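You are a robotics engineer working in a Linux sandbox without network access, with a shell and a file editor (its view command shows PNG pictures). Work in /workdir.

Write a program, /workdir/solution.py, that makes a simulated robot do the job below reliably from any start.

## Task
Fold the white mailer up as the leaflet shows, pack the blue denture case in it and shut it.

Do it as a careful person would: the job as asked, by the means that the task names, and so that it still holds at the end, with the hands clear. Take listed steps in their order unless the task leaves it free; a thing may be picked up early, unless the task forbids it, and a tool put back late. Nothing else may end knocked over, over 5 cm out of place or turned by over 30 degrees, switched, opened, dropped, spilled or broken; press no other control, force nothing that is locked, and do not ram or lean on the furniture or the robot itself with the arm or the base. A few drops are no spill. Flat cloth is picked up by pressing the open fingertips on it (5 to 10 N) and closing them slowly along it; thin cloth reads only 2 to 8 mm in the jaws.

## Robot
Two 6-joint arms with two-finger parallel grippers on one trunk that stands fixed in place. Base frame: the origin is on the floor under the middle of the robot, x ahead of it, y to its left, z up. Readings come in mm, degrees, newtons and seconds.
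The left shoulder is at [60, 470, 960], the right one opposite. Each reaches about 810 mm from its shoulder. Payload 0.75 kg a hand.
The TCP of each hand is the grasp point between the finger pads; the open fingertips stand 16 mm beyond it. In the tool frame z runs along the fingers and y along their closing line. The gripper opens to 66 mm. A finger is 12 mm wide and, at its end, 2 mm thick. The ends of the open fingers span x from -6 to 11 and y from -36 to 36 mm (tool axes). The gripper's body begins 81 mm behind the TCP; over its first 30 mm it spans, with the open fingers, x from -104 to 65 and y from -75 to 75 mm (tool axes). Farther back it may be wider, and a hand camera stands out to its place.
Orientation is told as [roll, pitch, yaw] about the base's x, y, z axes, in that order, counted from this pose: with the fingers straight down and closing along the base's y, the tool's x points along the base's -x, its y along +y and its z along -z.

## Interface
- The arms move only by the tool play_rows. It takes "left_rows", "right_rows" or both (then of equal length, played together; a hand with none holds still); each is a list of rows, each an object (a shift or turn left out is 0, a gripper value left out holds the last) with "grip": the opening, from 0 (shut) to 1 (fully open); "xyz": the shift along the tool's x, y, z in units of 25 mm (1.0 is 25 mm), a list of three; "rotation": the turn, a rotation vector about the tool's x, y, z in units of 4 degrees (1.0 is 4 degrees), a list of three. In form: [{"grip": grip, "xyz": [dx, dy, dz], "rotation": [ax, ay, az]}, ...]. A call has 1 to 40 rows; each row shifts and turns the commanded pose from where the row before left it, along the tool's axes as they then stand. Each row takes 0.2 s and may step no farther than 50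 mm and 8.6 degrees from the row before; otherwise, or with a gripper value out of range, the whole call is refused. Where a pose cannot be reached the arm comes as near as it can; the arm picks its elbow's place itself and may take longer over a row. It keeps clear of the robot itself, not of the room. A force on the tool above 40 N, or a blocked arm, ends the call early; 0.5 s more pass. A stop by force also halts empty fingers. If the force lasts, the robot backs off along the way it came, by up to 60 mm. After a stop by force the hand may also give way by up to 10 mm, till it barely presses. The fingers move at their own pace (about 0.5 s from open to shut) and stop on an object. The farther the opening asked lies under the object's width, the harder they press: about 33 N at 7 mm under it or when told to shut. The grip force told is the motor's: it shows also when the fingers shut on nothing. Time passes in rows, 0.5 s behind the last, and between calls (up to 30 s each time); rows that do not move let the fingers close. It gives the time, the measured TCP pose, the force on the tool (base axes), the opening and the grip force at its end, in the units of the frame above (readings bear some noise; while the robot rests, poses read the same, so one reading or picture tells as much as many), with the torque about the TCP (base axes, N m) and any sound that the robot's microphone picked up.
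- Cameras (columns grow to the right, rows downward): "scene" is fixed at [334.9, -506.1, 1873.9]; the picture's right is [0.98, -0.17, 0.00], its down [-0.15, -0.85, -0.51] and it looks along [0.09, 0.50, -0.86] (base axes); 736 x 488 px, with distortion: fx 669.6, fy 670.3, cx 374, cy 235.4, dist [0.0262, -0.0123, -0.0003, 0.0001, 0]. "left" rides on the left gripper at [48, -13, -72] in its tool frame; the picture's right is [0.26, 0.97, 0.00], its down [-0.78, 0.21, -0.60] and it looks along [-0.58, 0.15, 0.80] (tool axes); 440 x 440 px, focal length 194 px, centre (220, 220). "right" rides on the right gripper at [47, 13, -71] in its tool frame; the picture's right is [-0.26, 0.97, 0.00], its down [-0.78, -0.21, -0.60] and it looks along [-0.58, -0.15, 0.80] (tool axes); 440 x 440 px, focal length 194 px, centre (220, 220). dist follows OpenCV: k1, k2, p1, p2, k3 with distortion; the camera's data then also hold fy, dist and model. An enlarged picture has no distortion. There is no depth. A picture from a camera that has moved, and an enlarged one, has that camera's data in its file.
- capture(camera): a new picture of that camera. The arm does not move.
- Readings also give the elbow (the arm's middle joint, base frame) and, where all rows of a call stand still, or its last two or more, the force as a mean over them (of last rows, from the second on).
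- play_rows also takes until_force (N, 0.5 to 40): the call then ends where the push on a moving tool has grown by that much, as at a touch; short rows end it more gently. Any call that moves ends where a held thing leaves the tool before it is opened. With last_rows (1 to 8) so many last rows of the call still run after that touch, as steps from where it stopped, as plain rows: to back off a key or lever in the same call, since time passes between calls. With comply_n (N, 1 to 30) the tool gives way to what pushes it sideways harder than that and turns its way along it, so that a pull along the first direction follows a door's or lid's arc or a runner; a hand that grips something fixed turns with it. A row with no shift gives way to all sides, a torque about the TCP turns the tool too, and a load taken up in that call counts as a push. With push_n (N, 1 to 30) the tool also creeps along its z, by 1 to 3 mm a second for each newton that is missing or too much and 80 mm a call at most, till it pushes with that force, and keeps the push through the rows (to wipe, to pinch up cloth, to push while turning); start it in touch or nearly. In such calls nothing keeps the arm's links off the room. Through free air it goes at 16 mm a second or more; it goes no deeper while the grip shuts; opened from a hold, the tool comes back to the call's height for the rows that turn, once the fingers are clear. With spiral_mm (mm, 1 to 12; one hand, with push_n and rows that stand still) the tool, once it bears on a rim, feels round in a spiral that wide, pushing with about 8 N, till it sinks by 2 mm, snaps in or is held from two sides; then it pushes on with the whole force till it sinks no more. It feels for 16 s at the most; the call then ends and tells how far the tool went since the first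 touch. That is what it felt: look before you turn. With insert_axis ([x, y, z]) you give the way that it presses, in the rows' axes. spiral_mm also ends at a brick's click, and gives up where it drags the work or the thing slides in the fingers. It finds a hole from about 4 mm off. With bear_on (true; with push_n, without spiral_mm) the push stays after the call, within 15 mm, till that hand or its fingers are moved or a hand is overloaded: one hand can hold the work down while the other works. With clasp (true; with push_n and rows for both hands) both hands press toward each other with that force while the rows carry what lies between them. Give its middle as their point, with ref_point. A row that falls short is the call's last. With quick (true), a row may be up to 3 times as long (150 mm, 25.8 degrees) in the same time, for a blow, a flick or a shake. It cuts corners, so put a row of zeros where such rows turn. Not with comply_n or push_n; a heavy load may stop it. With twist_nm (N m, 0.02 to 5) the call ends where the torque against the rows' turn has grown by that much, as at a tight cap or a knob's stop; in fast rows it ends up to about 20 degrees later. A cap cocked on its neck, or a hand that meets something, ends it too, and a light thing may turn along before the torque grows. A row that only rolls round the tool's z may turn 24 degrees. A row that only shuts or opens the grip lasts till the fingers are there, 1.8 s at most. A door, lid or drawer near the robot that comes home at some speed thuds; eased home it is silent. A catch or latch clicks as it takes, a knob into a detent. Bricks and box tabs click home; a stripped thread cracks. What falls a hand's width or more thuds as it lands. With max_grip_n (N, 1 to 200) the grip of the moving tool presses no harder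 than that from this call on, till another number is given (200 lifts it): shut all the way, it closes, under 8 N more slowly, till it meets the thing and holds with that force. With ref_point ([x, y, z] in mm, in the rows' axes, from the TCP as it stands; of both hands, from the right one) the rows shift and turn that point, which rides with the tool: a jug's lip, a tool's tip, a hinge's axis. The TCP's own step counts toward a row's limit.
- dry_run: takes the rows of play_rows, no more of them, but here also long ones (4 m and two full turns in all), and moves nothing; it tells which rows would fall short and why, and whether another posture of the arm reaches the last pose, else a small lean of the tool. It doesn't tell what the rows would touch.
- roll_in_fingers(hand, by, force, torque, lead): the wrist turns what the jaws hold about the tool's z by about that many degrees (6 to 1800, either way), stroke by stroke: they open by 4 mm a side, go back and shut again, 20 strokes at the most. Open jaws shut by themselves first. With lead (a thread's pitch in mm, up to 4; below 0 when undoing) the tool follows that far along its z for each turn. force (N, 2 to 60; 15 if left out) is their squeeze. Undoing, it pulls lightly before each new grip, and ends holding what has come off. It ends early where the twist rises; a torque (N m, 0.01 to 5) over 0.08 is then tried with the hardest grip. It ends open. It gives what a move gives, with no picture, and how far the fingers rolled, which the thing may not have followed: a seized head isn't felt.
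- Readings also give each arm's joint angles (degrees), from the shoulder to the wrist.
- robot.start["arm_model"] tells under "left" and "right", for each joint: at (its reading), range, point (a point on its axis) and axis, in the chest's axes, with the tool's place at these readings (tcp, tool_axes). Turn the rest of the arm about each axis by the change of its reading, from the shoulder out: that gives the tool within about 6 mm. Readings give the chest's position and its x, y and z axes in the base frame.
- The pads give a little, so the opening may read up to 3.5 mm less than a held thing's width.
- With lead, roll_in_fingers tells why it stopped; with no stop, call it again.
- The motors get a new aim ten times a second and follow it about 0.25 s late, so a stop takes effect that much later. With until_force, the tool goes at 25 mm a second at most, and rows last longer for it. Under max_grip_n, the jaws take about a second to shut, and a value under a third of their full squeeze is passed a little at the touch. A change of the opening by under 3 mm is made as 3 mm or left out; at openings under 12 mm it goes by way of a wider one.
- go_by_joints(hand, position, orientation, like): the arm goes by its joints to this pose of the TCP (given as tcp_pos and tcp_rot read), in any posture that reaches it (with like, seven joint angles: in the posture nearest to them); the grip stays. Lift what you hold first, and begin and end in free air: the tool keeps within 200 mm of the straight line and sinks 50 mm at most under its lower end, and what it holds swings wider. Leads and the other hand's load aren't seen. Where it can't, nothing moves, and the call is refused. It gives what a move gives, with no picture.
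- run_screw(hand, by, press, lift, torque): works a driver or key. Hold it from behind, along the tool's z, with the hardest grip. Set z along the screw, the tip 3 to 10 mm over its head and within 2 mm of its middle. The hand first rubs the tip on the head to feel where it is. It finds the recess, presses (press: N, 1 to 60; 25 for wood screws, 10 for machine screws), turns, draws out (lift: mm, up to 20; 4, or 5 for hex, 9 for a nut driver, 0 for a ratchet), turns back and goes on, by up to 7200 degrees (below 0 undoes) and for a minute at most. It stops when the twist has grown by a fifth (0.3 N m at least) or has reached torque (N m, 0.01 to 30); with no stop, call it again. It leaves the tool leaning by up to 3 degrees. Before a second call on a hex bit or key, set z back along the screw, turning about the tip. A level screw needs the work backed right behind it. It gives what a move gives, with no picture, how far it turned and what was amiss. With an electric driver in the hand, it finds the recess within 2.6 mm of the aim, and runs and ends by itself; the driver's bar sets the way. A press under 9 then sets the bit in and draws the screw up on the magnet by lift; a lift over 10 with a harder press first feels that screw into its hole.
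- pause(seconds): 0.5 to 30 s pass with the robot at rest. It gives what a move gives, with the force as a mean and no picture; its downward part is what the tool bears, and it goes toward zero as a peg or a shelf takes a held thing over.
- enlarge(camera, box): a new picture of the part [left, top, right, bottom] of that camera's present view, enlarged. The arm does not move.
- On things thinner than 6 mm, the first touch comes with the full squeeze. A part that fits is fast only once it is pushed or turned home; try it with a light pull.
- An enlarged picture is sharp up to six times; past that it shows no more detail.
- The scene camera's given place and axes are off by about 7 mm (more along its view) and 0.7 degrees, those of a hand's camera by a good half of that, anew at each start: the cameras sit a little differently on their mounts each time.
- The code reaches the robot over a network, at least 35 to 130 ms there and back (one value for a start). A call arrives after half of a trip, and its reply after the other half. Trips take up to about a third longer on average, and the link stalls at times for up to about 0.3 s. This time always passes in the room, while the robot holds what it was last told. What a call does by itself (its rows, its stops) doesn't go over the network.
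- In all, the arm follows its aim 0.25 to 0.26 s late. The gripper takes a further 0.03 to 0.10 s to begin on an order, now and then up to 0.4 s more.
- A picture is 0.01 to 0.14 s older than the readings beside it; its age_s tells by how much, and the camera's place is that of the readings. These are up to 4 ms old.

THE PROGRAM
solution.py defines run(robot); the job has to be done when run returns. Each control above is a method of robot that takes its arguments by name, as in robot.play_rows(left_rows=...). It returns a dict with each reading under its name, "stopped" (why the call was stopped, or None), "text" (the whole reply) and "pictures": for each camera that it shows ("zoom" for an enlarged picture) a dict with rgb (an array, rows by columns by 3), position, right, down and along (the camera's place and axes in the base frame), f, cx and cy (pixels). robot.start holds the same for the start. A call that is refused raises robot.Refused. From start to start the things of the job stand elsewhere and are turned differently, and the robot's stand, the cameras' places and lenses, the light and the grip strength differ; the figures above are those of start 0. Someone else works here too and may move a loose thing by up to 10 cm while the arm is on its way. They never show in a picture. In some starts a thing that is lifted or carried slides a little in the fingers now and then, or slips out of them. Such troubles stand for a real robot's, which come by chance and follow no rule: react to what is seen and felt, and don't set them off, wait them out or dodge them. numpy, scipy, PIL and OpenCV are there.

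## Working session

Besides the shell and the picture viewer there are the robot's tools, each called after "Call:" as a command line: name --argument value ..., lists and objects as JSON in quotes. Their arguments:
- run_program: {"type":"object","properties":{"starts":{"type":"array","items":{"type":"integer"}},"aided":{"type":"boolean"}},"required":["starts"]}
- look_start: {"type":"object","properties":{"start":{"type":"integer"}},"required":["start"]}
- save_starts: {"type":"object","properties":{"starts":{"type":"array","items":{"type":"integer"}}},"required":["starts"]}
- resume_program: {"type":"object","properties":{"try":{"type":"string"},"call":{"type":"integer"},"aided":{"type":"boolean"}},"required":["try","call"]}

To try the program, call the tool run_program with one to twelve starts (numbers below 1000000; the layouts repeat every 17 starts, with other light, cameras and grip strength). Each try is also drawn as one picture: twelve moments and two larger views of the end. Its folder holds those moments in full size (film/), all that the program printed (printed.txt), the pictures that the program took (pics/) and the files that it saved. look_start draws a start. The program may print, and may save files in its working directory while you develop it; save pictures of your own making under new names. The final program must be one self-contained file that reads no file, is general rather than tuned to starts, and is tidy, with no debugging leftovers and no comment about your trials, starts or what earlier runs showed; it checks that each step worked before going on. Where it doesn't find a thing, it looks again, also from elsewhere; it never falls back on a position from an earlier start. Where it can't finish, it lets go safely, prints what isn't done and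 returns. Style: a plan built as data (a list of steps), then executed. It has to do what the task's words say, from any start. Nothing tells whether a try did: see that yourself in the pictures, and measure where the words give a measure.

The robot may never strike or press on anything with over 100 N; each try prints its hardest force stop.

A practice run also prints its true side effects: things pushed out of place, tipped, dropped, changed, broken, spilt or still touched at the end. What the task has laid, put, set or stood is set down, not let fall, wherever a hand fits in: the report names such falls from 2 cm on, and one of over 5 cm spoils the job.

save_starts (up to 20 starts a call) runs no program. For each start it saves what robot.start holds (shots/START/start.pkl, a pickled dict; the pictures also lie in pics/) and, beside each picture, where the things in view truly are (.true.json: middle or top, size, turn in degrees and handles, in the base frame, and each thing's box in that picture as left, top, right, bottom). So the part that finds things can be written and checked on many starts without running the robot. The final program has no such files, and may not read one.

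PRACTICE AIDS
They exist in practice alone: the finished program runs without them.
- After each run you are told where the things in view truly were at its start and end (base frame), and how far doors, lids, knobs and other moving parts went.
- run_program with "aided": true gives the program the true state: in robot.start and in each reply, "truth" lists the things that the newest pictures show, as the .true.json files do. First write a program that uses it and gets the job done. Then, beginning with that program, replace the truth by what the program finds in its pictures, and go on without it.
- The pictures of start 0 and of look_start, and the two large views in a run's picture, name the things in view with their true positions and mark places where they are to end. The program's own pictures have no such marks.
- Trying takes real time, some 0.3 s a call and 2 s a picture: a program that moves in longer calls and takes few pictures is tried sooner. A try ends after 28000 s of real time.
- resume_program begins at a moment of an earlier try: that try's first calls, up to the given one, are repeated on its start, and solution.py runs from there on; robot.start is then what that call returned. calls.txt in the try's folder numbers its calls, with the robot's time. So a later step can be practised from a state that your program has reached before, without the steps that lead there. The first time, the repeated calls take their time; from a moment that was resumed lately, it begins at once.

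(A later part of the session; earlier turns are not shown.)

```bash
cd /workdir && sed -n '/==== 3/,/==== 5/p;/==== 6/,$p' runs/051_start16/printed.txt | grep -v "^ *$" | sed 's/ play / /; s/move<//; s/   */ /g' | cut -c1-190 | grep -v -E "sweep<(rest|travel)[^=]*$" | head -230; grep " cal " runs/051_start16/printed.txt
```

```text
==== 3 slide the case out of the way at call 58
[59] 126s enla close_up<dev_close<dev_track:1764 
[60] 126s capt overview<locate_case<case_is_clear:1765 
[61] 126s enla close_up<dev_close<locate_case:1765 
[63] 134s capt hand_view<see_case<confirm_case:1978 
[64] 136s approach<press:1978 r:e[ 1.6 -2.5 -1.6] F[ 2. -5. 2.] w38 
[65] 137s settle<approach<press:1978 r:e[ 2.2 2.1 -0.6] F[ 3. -5. 2.] w38 
[66] 137s settle<approach<press:1978 r:e[-2.7 0.4 0.3] F[-1. 7. -2.] w38 
[67] 138s settle<approach<press:1978 r:e[-1.1 1.2 1.9] F[-1. 6. -3.] w38 
[68] 139s press<slide_case:1978 r:e[-1.1 -1.8 0.7] F[ 1. -3. 10.] w38 C=(498,42,754,-58,0)
[69] 141s follow<slide_case:1978 r:e[26.1 -0.2 0.1] F[-1. -7. 12.] w38 C=(538,9,754,-61,0)
[70] 142s follow<slide_case:1978 r:e[10.7 0.2 0.7] F[-2. -5. 11.] w38 C=(550,9,754,-59,0)
[71] 143s follow<slide_case:1978 r:e[2. 0.1 0.6] F[-2. -6. 10.] w38 C=(566,4,754,-58,0)
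[72] 144s follow<slide_case:1978 r:e[2.7 0.7 0.4] F[-2. -6. 11.] w38 C=(588,-8,754,-57,0)
[73] 145s follow<slide_case:1978 r:e[2.7 1.4 0.7] F[-1. -8. 11.] w38 C=(589,-8,754,-57,0)
[74] 147s withdraw<unpress:1978 r:e[-1.7 1.4 1.5] F[-1. 6. -2.] w38 
[76] 150s enla close_up<dev_close<dev_track:1764 
[77] 150s capt overview<locate_case<case_is_clear:1765 
[78] 150s enla close_up<dev_close<locate_case:1765 
==== 4 slide the mailer to the bench's edge at call 78
[79] 150s enla close_up<dev_close<dev_track:1770 
[81] 153s enla close_up<dev_close<dev_track:1978 
[82] 155s approach<press:1978 l:e[-1.2 -2. -2.1] F[-3. -1. 1.] w0 
[83] 156s settle<approach<press:1978 l:e[-1. -1.5 -0.9] F[-1. -1. 1.] w0 
[84] 157s settle<approach<press:1978 l:e[0.1 1.3 1. ] F[ 3. 2. -2.] w0 
[85] 158s settle<approach<press:1978 l:e[0.8 0.7 1.1] F[0. 0. 1.] w0 
[86] 159s press<slide_blank:1978 l:e[ 0.3 1. -0.4] F[-4. -1. 7.] w0 M=(307,134,742,-51,0)
[88] 163s approach<press:1978 l:e[ 0.9 1. -0.1] F[-4. -3. 8.] w0 r:e[ 0.4 -0.6 0.7] F[ 1. -5. 2.] w0 
[89] 164s settle<approach<press:1978 l:e[ 0.9 1. -0.1] F[-4. -2. 8.] w0 r:e[-0.4 1.2 -0.5] F[ 2. -5. 1.] w0 
[90] 165s settle<approach<press:1978 l:e[ 0.8 1. -0.5] F[-4. -2. 8.] w0 r:e[-2.5 0.5 -0.9] F[-2. 6. -2.] w0 
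[91] 166s settle<approach<press:1978 l:e[ 0.9 0.9 -0.5] F[-3. -1. 9.] w0 r:e[ 0.3 -0.5 0.3] F[-2. 5. -3.] w0 
[92] 167s press<slide_blank:1978 l:e[ 0.9 1. -0.5] F[-3. -1. 8.] w0 r:e[ 0.4 -2.5 0.6] F[ 1. -5. 7.] w0 
[93] 170s slide_blank<act:1978 l:e[ 2.6 -5.3 -0.4] F[-5. -0. 6.] w0 r:e[12.3 -5.5 -2.2] F[-3. 6. 0.] w0 M=(337,44,742,-54,0)
[94] 172s withdraw<unpress:1978 l:e[1.1 1.3 0.3] F[ 4. 1. -1.] w0 r:e[18. -8. -1.9] F[-0. 4. -1.] w0 
[96] 177s withdraw<unpress:1978 r:e[ 0.7 -2.2 1.5] F[ 0. 6. -2.] w0 
[98] 180s enla close_up<dev_close<dev_track:1770 
[100] 182s enla close_up<dev_close<dev_track:1978 
[101] 184s approach<press:1978 l:e[0.1 4.1 1.5] F[-4. -2. 2.] w0 
[102] 185s settle<approach<press:1978 l:e[ 2. -0.9 -0.4] F[ 4. 2. -2.] w0 
[103] 186s settle<approach<press:1978 l:e[-0.2 -1. 0.5] F[ 5. 2. -3.] w0 
[104] 186s settle<approach<press:1978 l:e[-0.7 -0.7 -0.6] F[-4. -2. 1.] w0 
[105] 188s press<slide_blank:1978 l:e[-1.4 -1.4 -0.7] F[-1. -1. 6.] w0 
[107] 192s approach<press:1978 l:e[-1.1 -1. -0.5] F[-3. -1. 8.] w0 r:e[ 0. -2.8 2.4] F[ 0. -4. 1.] w0 
[108] 193s settle<approach<press:1978 l:e[-1.1 -1. -0.5] F[-3. -2. 8.] w0 r:e[0. 1.2 0.1] F[-0. -3. 1.] w0 
[109] 193s settle<approach<press:1978 l:e[-1.1 -1. -0.5] F[-3. -1. 8.] w0 r:e[ 1.2 0.1 -0.8] F[-1. -3. 2.] w0 
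[110] 194s settle<approach<press:1978 l:e[-1.1 -1. -0.5] F[-3. -2. 9.] w0 r:e[ 0.1 -0.1 -0.7] F[ 0. -2. 1.] w0 
[111] 195s press<slide_blank:1978 l:e[-1.1 -0.9 -0.5] F[-2. -1. 6.] w0 r:e[ 0.4 -2.1 -0.1] F[-0. -8. 12.] w0 M=(338,44,742,-54,0)
[112] 197s slide_blank<act:1978 l:e[ 0.9 -7.2 -0.2] F[-3. 1. 6.] w0 r:e[7.8 1.3 0.9] F[-1. -6. 9.] w0 M=(355,13,742,-45,0)
[113] 199s withdraw<unpress:1978 l:e[-0.3 -2.8 -0.2] F[ 5. 0. -2.] w0 r:e[8.1 0.2 0.6] F[-4. -5. 9.] w0 M=(356,12,742,-45,0)
[115] 204s withdraw<unpress:1978 r:e[3.2 2.8 0.7] F[ 2. 5. -2.] w0 
[117] 206s enla close_up<dev_close<dev_track:1770 
==== 5 calibrate at the place of work at call 117
==== 6 fold the front wall up at call 150
[151] 285s enla close_up<dev_close<dev_track:1783 
[153] 290s enla close_up<dev_close<dev_track:1978 
[154] 292s approach<press:1978 l:e[-2.1 -0.5 0.3] F[-3. 0. 2.] w0 
[155] 293s settle<approach<press:1978 l:e[-0.1 -0.4 -0.8] F[-5. 0. 2.] w0 
[156] 294s settle<approach<press:1978 l:e[ 0.7 -0.4 0.3] F[ 3. -1. -2.] w0 
[157] 294s settle<approach<press:1978 l:e[ 0.7 0.9 -0.5] F[ 3. 1. -3.] w0 
[158] 296s press<fold_front:1978 l:e[ 0.1 2.3 -0.6] F[-11. 2. 27.] w0 M=(356,12,741,-45,0)
[160] 301s approach<fold_front:1978 l:e[ 0.2 2.2 -0.5] F[-11. 3. 30.] w0 r:e[0.8 2.8 1.6] F[ 0. -2. 2.] w36 
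[161] 302s settle<approach<fold_front:1978 l:e[ 0.3 2.3 -0.5] F[-12. 4. 31.] w0 r:e[-0.6 0.8 -0.5] F[-0. -2. 2.] w36 
[162] 303s settle<approach<fold_front:1978 l:e[ 0.3 2.3 -0.5] F[-12. 3. 30.] w0 r:e[-0.6 -0.5 0. ] F[-0. 3. -5.] w36 
[163] 304s settle<approach<fold_front:1978 l:e[ 0.3 2.3 -0.5] F[-12. 3. 30.] w0 r:e[ 0.9 -0.8 -0.5] F[ 0. 1. -3.] w36 
[164] 308s fold_front<act:1978 l:e[ 2.4 4.2 -0.5] F[-7. 2. 25.] w0 r:e[ 4.4 -0.7 -1.2] F[ 0. -8. 5.] w36 front=135 M=(360,12,741,-43,0)
[165] 322s paus wait<fold_front<act:1978 rfe=-5 front=137 lfe=-5 M=(361,12,741,-43,0)
[166] 325s fold_front<act:1978 l:e[ 2.5 4.1 -0.4] F[-7. 3. 27.] w0 r:e[3.3 2.2 0.5] F[ 0. 3. -2.] w36 rfe=-1 front=81 lfe=-1
[167] 326s withdraw<fold_front:1978 l:e[ 2.5 4.1 -0.4] F[-7. 3. 27.] w0 r:e[ 1.4 -1.1 -0.1] F[-1. 3. -3.] w36 
[169] 332s withdraw<unpress:1978 l:e[ 0.6 -0.6 0. ] F[ 4. 1. -2.] w0 M=(361,10,742,-43,0)
[171] 335s enla close_up<dev_close<dev_track:1783 
==== 7 raise the back wall at call 171
[172] 335s enla close_up<dev_close<dev_track:1783 
[174] 339s enla close_up<dev_close<dev_track:1978 
[175] 340s approach<grip:1978 r:e[1.3 0.5 2.4] F[ 1. -5. 1.] w26 
[176] 341s settle<approach<grip:1978 r:e[ 0.5 -0. -0.7] F[ 0. -5. 1.] w26 
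[177] 342s settle<approach<grip:1978 r:e[-0.9 0.8 -0.1] F[-0. 2. -2.] w26 
[178] 343s settle<approach<grip:1978 r:e[-0.2 1.2 0. ] F[-1. 4. -2.] w26 
[179] 344s grip<raise_back:1978 r:e[1. 1.9 0.4] F[ 1. -5. 2.] w26 
[180] 345s grip<raise_back:1978 r:e[ 0.4 2.5 -0.1] F[ 1. -4. 1.] w2 M=(362,12,742,-43,0)
[181] 345s enla close_up<dev_close<dev_track:1978 
[182] 347s carry<raise_back:1978 r:e[ 4.4 -1.2 -0.6] F[ 1. -6. 0.] w2 front=75 M=(372,15,806,-43,15)
[183] 351s sweep<travel<raise_back:1978 r:e[ 4.2 -0.2 -0.5] F[ 1. -5. -2.] w2 M=(373,16,806,-43,15)
[184] 352s raise_back<act:1978 l:e[-0.3 -1.9 -1.2] F[-1. -0. 2.] w60 r:e[ 4.3 -0.1 -0.4] F[ 1. -5. -2.] w2 
[185] 353s settle<raise_back<act:1978 l:e[ 1.2 -0.3 -0.4] F[1. 1. 1.] w60 r:e[ 4.3 -0. -0.4] F[ 0. -4. -2.] w2 
[186] 354s settle<raise_back<act:1978 l:e[ 0.4 0.3 -0.6] F[ 1. 1. -3.] w60 r:e[ 4.3 -0. -0.4] F[ 1. -4. -2.] w2 
[187] 354s settle<raise_back<act:1978 l:e[0.5 1.4 1.1] F[ 2. 3. -3.] w60 r:e[ 4.4 -0. -0.4] F[ 0. -4. -1.] w2 M=(374,16,806,-43,15)
[188] 356s raise_back<act:1978 l:e[-1.9 3.3 2.9] F[-3. 0. 1.] w60 r:e[ 7.6 0.1 -0.7] F[ 1. -4. -1.] w2 lw=2 front=78 back=1 M=(377,14,808,-44,13)
[189] 358s carry<raise_back:1978 l:e[-1.4 1.8 2.4] F[-3. -1. 2.] w60 r:e[2.4 1.7 3.4] F[1. 1. 1.] w2 front=87 M=(365,10,750,-44,6)
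[190] 360s ungrip<raise_back:1978 l:e[-1.3 2.4 1.9] F[-3. -1. 2.] w60 r:e[0.8 0.6 1.1] F[-0. 1. 2.] w24 front=81 M=(365,10,748,-44,6)
[191] 361s withdraw<ungrip:1978 l:e[-0.8 2.5 2.1] F[-3. -1. 1.] w60 r:e[ 1.9 -0.4 -1.2] F[-0. -1. -2.] w24 
[192] 362s sweep<travel<approach:1978 l:e[-0.7 2.5 2.1] F[-2. -0. 1.] w60 M=(365,9,748,-44,6)
[193] 364s approach<press:1978 l:e[-0.7 2.6 1.9] F[-2. -0. 1.] w60 r:e[ 3.3 -0.4 0.1] F[ 0. -5. 2.] w0 
[194] 365s settle<approach<press:1978 l:e[-0.7 2.6 1.9] F[-2. 0. 2.] w60 r:e[ 0.3 0.9 -1.4] F[-0. -4. 1.] w0 
[195] 366s settle<approach<press:1978 l:e[-0.8 2.6 1.5] F[-2. 0. 2.] w60 r:e[-0.2 0.6 0.1] F[ 1. 5. -3.] w0 
[196] 367s press<raise_back:1978 l:e[-0.4 2.7 1.6] F[-1. -0. 1.] w60 r:e[ 1.6 -1.9 -1. ] F[ 0. -2. 18.] w0 ro=1 lw=9 rbe=1 lid=4 back=8 M=(365,9,741,-45,0)
[197] 371s raise_back<act:1978 l:e[-1.7 -2. 1.9] F[ 3. 2. -2.] w60 r:e[ 1.5 -1.8 -0.7] F[ 0. -3. 19.] w0 lw=4 lid=7 back=85
[198] 382s paus wait<raise_back<act:1978 
[199] 385s raise_back<act:1978 l:e[-1.7 1.8 1.6] F[-1. -1. 2.] w60 r:e[ 1.5 -1.8 -0.5] F[ 1. -2. 20.] w0 lw=3 lid=1 back=45
[200] 387s withdraw<raise_back:1978 l:e[ 2.7 3.7 -0.7] F[ 2. 1. -2.] w60 r:e[ 1.5 -1.8 -0.5] F[ 1. -1. 21.] w0 
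[202] 393s withdraw<unpress:1978 r:e[-3.3 3.7 -0.2] F[-0. 5. -2.] w0 M=(366,12,741,-45,0)
[204] 396s enla close_up<dev_close<dev_track:1783 
==== 8 fold the back wall up at call 204
[205] 396s enla close_up<dev_close<dev_track:1783 
[207] 399s enla close_up<dev_close<dev_track:1978 
[208] 401s approach<press:1978 r:e[-3.7 -1.3 -0.7] F[-1. -4. 2.] w0 
[209] 402s settle<approach<press:1978 r:e[-0.6 1.2 0.1] F[-1. -3. 1.] w0 
[210] 402s settle<approach<press:1978 r:e[1.6 0.4 0.8] F[-0. 4. -4.] w0 
[211] 403s settle<approach<press:1978 r:e[0.3 1.5 1.4] F[0. 2. 2.] w0 
[212] 405s press<fold_back:1978 r:e[ 1.7 -2. -0.6] F[-2. -0. 30.] w0 ro=0 M=(366,13,742,-45,0)
[214] 411s approach<fold_back:1978 l:e[-0.5 0.6 1.9] F[-2. -2. 3.] w0 r:e[ 1.7 -2. -0.5] F[-2. 2. 29.] w0 
[215] 412s settle<approach<fold_back:1978 l:e[ 1.1 1.1 -0.1] F[-2. -1. 3.] w0 r:e[ 1.7 -2. -0.5] F[-3. 2. 27.] w0 
[216] 412s settle<approach<fold_back:1978 l:e[ 0.3 0. -1. ] F[1. 0. 0.] w0 r:e[ 1.7 -2. -0.5] F[-2. 1. 28.] w0 
[217] 413s settle<approach<fold_back:1978 l:e[-0.9 -0.1 -1.4] F[ 3. 1. -3.] w0 r:e[ 1.7 -2. -0.5] F[-2. 2. 28.] w0 
[218] 419s fold_back<act:1978 l:e[-2.7 -0.2 -0.8] F[-5. 3. 4.] w0 r:e[ 1.8 -2. -0.5] F[-2. 0. 26.] w0 rbe=-3 lbe=-3 lid=15 M=(366,12,741,-45,0)
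[219] 434s paus wait<fold_back<act:1978 rbe=-8 lbe=-8 lid=14 M=(366,12,742,-45,0)
[220] 438s fold_back<act:1978 l:e[-0.6 -0.8 -1.7] F[-3. -1. 1.] w0 r:e[ 1.8 -1.9 -0.5] F[-2. 1. 28.] w0 rbe=-1 lbe=-1 lid=3 back=82
[221] 440s withdraw<fold_back:1978 l:e[-1.3 -0.4 0.3] F[ 2. 2. -2.] w0 r:e[ 1.9 -1.9 -0.5] F[-2. 0. 27.] w0 
[223] 447s withdraw<unpress:1978 r:e[2. 0.6 0.2] F[ 2. 5. -1.] w0 M=(367,13,742,-44,0)
[225] 450s enla close_up<dev_close<dev_track:1783 
==== 9 set the mailer between the hands at call 225
[226] 450s enla close_up<dev_close<dev_track:1776 
[228] 454s enla close_up<dev_close<dev_track:1978 
[229] 455s approach<grip:1978 r:e[ 1.1 -1.7 -0.7] F[ 1. -5. 2.] w26 
[230] 456s settle<approach<grip:1978 r:e[-0.1 1.4 -0.2] F[ 0. -3. 2.] w26 
[231] 457s settle<approach<grip:1978 r:e[-0.7 0.8 1.2] F[-0. -1. -2.] w26 
[232] 458s settle<approach<grip:1978 r:e[0.3 0.3 0.2] F[-1. 5. -2.] w26 
[233] 459s grip<hold_front:1978 r:e[ 0.8 -1.5 -0.1] F[ 1. -5. 1.] w26 
[234] 460s grip<hold_front:1978 r:e[ 0.4 -0.8 -0.2] F[ 1. -4. 2.] w2 front=80 M=(366,13,742,-45,0)
[235] 460s enla close_up<dev_close<dev_track:1978 
[236] 463s carry<carry_to_work:1978 r:e[-0.3 -1. 0.8] F[ 1. -4. 2.] w2 back=81 M=(392,65,742,-79,1)
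[237] 464s ungrip<carry_to_work:1978 r:e[ 0.6 -0.9 -0.1] F[ 3. -3. 2.] w24 M=(393,65,741,-79,0)
[238] 466s withdraw<ungrip:1978 r:e[ 0.4 0.1 -0. ] F[-4. 4. -1.] w24 
[240] 470s enla close_up<dev_close<dev_track:1776 
==== 10 fold the left ears in at call 240
[241] 470s enla close_up<dev_close<dev_track:1783 
[243] 475s enla close_up<dev_close<dev_track:1978 
[244] 477s approach<grip:1978 r:e[ 1.9 -0.9 1.9] F[ 3. -2. 1.] w27 
[245] 478s settle<approach<grip:1978 r:e[-0.1 0.1 -0.2] F[ 3. -3. 1.] w27 
[246] 479s grip<hold_front:1978 r:e[-0.5 1.3 -2.8] F[ 4. -3. 1.] w27 
[247] 480s grip<hold_front:1978 r:e[-2.3 0.6 -2.1] F[ 2. -2. 0.] w2 back=80 M=(393,67,742,-79,0)
[248] 481s bear<fold_ears:1978 r:e[-2.6 0.9 -3.1] F[-1. 1. 11.] w2 front=79
[249] 481s enla close_up<dev_close<dev_track:1978 
[251] 486s approach<fold_ear:1978 l:e[-2.2 -0.7 0.4] F[-2. -2. 1.] w0 r:e[-2.4 0.8 -3.2] F[-1. 1. 10.] w2 
[252] 487s settle<approach<fold_ear:1978 l:e[-0.7 1.9 -0.5] F[-2. -3. 2.] w0 r:e[-2.3 0.8 -3.2] F[-1. 1. 10.] w2 
[253] 488s settle<approach<fold_ear:1978 l:e[ 1.5 0.2 -0. ] F[ 2. 2. -3.] w0 r:e[-2.3 0.8 -3.2] F[ 0. -0. 11.] w2 
[254] 489s settle<approach<fold_ear:1978 l:e[ 0.5 -1.9 0.8] F[ 2. 3. -2.] w0 r:e[-2.3 0.8 -3.2] F[-0. 1. 12.] w2 
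[255] 493s fold_ear<fold_ears:1978 l:e[-3.5 4.1 0.8] F[-2. -3. 2.] w0 r:e[-2.5 0.5 -3.2] F[-1. 1. 10.] w2 lbe=148 back=67 M=(393,67,741,-79,0)
[256] 502s paus wait<fold_ear<fold_ears:1978 lbe=149
[257] 504s fold_ear<fold_ears:1978 l:e[ 0.2 -0.6 -0.4] F[ 2. 2. -2.] w0 r:e[-2.5 0.5 -3.2] F[-2. 1. 10.] w2 lbe=88 M=(393,67,742,-79,0)
[258] 506s withdraw<fold_ear:1978 l:e[-0.6 -2. -2.6] F[ 3. 3. -2.] w0 r:e[-2.5 0.5 -3.2] F[-1. 1. 11.] w2 
[260] 510s enla close_up<dev_close<dev_track:1978 
[262] 516s approach<fold_ear:1978 l:e[-2.2 -3. 0.3] F[-2. -1. 2.] w0 r:e[-2.6 0.5 -2.7] F[-1. 1. 10.] w2 
[263] 517s settle<approach<fold_ear:1978 l:e[ 1. -0.3 -0.5] F[-2. -1. 2.] w0 r:e[-2.6 0.5 -2.7] F[-1. 1. 11.] w2 
[264] 518s settle<approach<fold_ear:1978 l:e[0.7 0.2 0.3] F[-1. -0. -2.] w0 r:e[-2.6 0.5 -2.7] F[ 0. 1. 11.] w2 
[265] 522s fold_ear<fold_ears:1978 l:e[ 3.7 -3.9 -0.2] F[-3. -1. 1.] w0 r:e[-2.6 0.6 -2.7] F[-0. 1. 11.] w2 lfe=158
[266] 531s paus wait<fold_ear<fold_ears:1978 
[267] 534s fold_ear<fold_ears:1978 l:e[ 0.8 4. -0.5] F[ 1. 2. -3.] w0 r:e[-2.6 0.5 -2.7] F[-1. 1. 10.] w2 lfe=94
[268] 535s withdraw<fold_ear:1978 l:e[-1.6 5.3 1. ] F[ 3. 2. -2.] w0 r:e[-2.6 0.5 -2.7] F[-1. 1. 11.] w2 
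[270] 541s ungrip<fold_ears:1978 r:e[-3.9 0.6 -2.3] F[0. 0. 1.] w24 M=(393,67,741,-79,0)
[271] 543s withdraw<ungrip:1978 r:e[-3.1 -0.2 0.1] F[-3. 2. -2.] w24 
[273] 547s enla close_up<dev_close<dev_track:1783 
==== 11 fold the right ears in at call 273
[274] 547s enla close_up<dev_close<dev_track:1783 
[276] 553s enla close_up<dev_close<dev_track:1978 
[277] 555s approach<grip:1978 l:e[3.7 6.8 4.1] F[-2. -1. 0.] w26 
[278] 556s settle<approach<grip:1978 l:e[0.9 0.9 0. ] F[ 2. -1. 0.] w26 
[279] 556s settle<approach<grip:1978 l:e[-1.6 -0.4 -0.9] F[-0. 0. 1.] w26 
[280] 557s settle<approach<grip:1978 l:e[ 0.4 0.9 -0.2] F[0. 1. 2.] w26 
[281] 558s grip<hold_front:1978 l:e[-0.4 -0.2 0.6] F[-3. -1. 2.] w26 
[282] 560s grip<hold_front:1978 l:e[0.3 0.2 0.2] F[-2. -0. 1.] w2 M=(394,67,742,-79,0)
[283] 560s bear<fold_ears:1978 l:e[0.5 0.2 0.2] F[-2. -2. 12.] w2 M=(394,66,742,-79,0)
[284] 560s enla close_up<dev_close<dev_track:1978 
[286] 565s approach<fold_ear:1978 l:e[ 0.4 0.1 -0.2] F[ 1. -1. 12.] w2 r:e[ 0.8 -1.4 -0.4] F[ 3. -8. 1.] w0 
[287] 566s settle<approach<fold_ear:1978 l:e[ 0.4 0.1 -0.2] F[ 0. -1. 13.] w2 r:e[ 0.1 0.1 -1.4] F[ 3. -8. 2.] w0 
[288] 567s settle<approach<fold_ear:1978 l:e[ 0.4 0.1 -0.2] F[-0. -1. 11.] w2 r:e[0.2 0.8 1.2] F[ 3. -8. 2.] w0 
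[289] 568s settle<approach<fold_ear:1978 l:e[ 0.4 0.1 -0.2] F[-0. -1. 12.] w2 r:e[ 0.4 1.7 -0.7] F[-1. 2. 1.] w0 
[290] 572s fold_ear<fold_ears:1978 l:e[-1.4 2.6 -0.5] F[-3. -1. 15.] w2 r:e[19.6 23.2 -1.8] F[ 9. -4. 2.] w0 ro=1 front=78 rbe=81 lid=2 back=86 lo=1 M=(398,73,742,-75,0)
[291] 581s paus wait<fold_ear<fold_ears:1978 rbe=82 M=(398,74,742,-74,0)
[292] 583s fold_ear<fold_ears:1978 l:e[-1.5 2.6 -0.5] F[-3. -0. 12.] w2 r:e[ 0.2 3.5 -1.9] F[-2. 2. -4.] w0 ro=0 rbe=58 back=87 M=(398,74,742,-75,0)
[293] 586s withdraw<fold_ear:1978 l:e[-1.5 2.6 -0.5] F[-2. -1. 13.] w2 r:e[-0.9 7.3 -0.3] F[-2. 5. -2.] w0 rbe=47 back=82
[295] 588s enla close_up<dev_close<dev_track:1978 
[296] 592s sweep<travel<approach:1978 l:e[-1.3 2.8 -0.5] F[-1. -1. 12.] w2 M=(398,73,742,-75,0)
[297] 594s approach<fold_ear:1978 l:e[-1.3 2.8 -0.5] F[-1. -1. 13.] w2 r:e[-3.8 3.8 -1.9] F[ 2. -4. 2.] w0 
[298] 594s settle<approach<fold_ear:1978 l:e[-1.3 2.8 -0.5] F[-2. -1. 12.] w2 r:e[-1.6 1.6 -0. ] F[-2. 3. -4.] w0 
[299] 595s settle<approach<fold_ear:1978 l:e[-1.3 2.8 -0.5] F[-2. -0. 14.] w2 r:e[-0. -0.5 1.1] F[-3. 3. -3.] w0 
[300] 596s settle<approach<fold_ear:1978 l:e[-1.1 2.8 -0.5] F[-1. -0. 13.] w2 r:e[ 0.8 -1.3 -0.1] F[ 1. -3. 2.] w0 
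[301] 601s fold_ear<fold_ears:1978 l:e[-1.1 2.9 -0.5] F[-1. -0. 13.] w2 r:e[-6.5 -9.8 0.2] F[ 3. -3. 2.] w0 rfe=168
[302] 610s paus wait<fold_ear<fold_ears:1978 
[303] 612s fold_ear<fold_ears:1978 l:e[-0.7 3. -0.2] F[-1. -1. 12.] w2 r:e[ 0.1 1.4 -0.4] F[-3. 5. -3.] w0 rfe=100
[304] 614s withdraw<fold_ear:1978 l:e[-0.7 3. -0.3] F[-2. 0. 12.] w2 r:e[-0.1 1. 1.2] F[-2. 5. -2.] w0 
[306] 619s ungrip<fold_ears:1978 l:e[-1.4 3.7 -3.1] F[-2. -1. 1.] w24 M=(398,73,741,-75,0)
[307] 621s withdraw<ungrip:1978 l:e[ 0.8 1.7 -0.1] F[ 4. 1. -1.] w24 
[309] 626s enla close_up<dev_close<dev_track:1783 
[311] 632s enla close_up<dev_close<dev_track:1978 
[312] 634s approach<grip:1978 l:e[0.4 0.1 0.9] F[-3. -0. 1.] w24 
[313] 634s settle<approach<grip:1978 l:e[ 1.1 -0.3 -0.8] F[ 1. -0. 2.] w24 
[314] 635s settle<approach<grip:1978 l:e[-1.4 0.7 0.4] F[ 4. 2. -2.] w24 
[315] 636s settle<approach<grip:1978 l:e[-0.2 -1. 0.2] F[-2. -1. 0.] w24 
[316] 637s grip<hold_front:1978 l:e[-0.1 0.4 0.9] F[-2. -1. 2.] w24 
[317] 638s grip<hold_front:1978 l:e[0.9 1. 0.5] F[-3. -1. 2.] w2 back=81 M=(399,73,742,-76,0)
[318] 639s bear<fold_ears:1978 l:e[ 0.8 -0.1 0.5] F[-1. -0. 9.] w2 M=(399,73,742,-75,0)
[319] 639s enla close_up<dev_close<dev_track:1978 
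fold the right ears in: the right arm cannot follow its way
[321] 644s let_go:1855 l:e[-0.4 -0.7 -0.5] F[-3. -1. 1.] w24 r:e[ 6. 0.4 -3.8] F[ 2. -8. 0.] w0 M=(399,73,741,-75,0)
[322] 646s withdraw<let_go:1856 l:e[-0.4 -0.1 -3.2] F[-0. 1. -2.] w24 r:e[ 5.5 0.2 -3.8] F[ 1. -8. 1.] w0 
[324] 652s let_go:1855 r:e[ 4.3 0.2 -3.5] F[-1. 5. -1.] w22 
[325] 652s enla close_up<dev_close<dev_track:1783 
[327] 658s enla close_up<dev_close<dev_track:1978 
[328] 660s approach<grip:1978 l:e[ 0.7 -0.5 0.2] F[-3. -1. 1.] w27 
[329] 660s settle<approach<grip:1978 l:e[ 0.8 0.6 -0.2] F[ 4. 0. -2.] w27 
[330] 661s settle<approach<grip:1978 l:e[-1.3 0.4 -0.3] F[ 3. 1. -2.] w27 
[331] 662s settle<approach<grip:1978 l:e[-0.1 1.3 0.6] F[ 4. 1. -2.] w27 
[332] 663s grip<hold_front:1978 l:e[-1.1 -0.3 1.1] F[-3. -2. 2.] w27 
[333] 664s grip<hold_front:1978 l:e[-0. 0.6 0.5] F[-2. -2. 0.] w2 M=(400,73,742,-75,0)
[334] 665s bear<fold_ears:1978 l:e[ 0.1 -0. 0.3] F[ 0. -1. 9.] w2 
[335] 665s enla close_up<dev_close<dev_track:1978 
fold the right ears in: the right arm cannot reach its work
[336] 666s let_go:1855 l:e[-0.5 -0.7 1.5] F[ 4. 1. -2.] w24 M=(400,73,741,-75,0)
[337] 668s withdraw<let_go:1856 l:e[-2.2 -0.1 -0.4] F[-0. -0. -3.] w24 
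[340] 677s enla close_up<dev_close<dev_track:1783 
0@0 1@2 2@55 3@58 4@78x2 5@117 6@150 7@171 8@204 9@225 10@240 11@273x3 FAILED fold the right ears in: the right arm cannot reach its work | calls 340 t 677 cpu 28 |
   cal 22 1 [303.2 132.9 739.6] -51.3 [ 0.4  0.   0.  -1.4  0.7  2. ] [ 0.2 -0.3  0.4 -0.2  0.3 -0.3]
   cal 34 2 [353.   11.4 739.4] -45.5 [ 0.4 -0.   0.1 -1.4  0.6  2. ] [ 0.2 -0.2  0.3 -0.2  0.3 -0.3]
```

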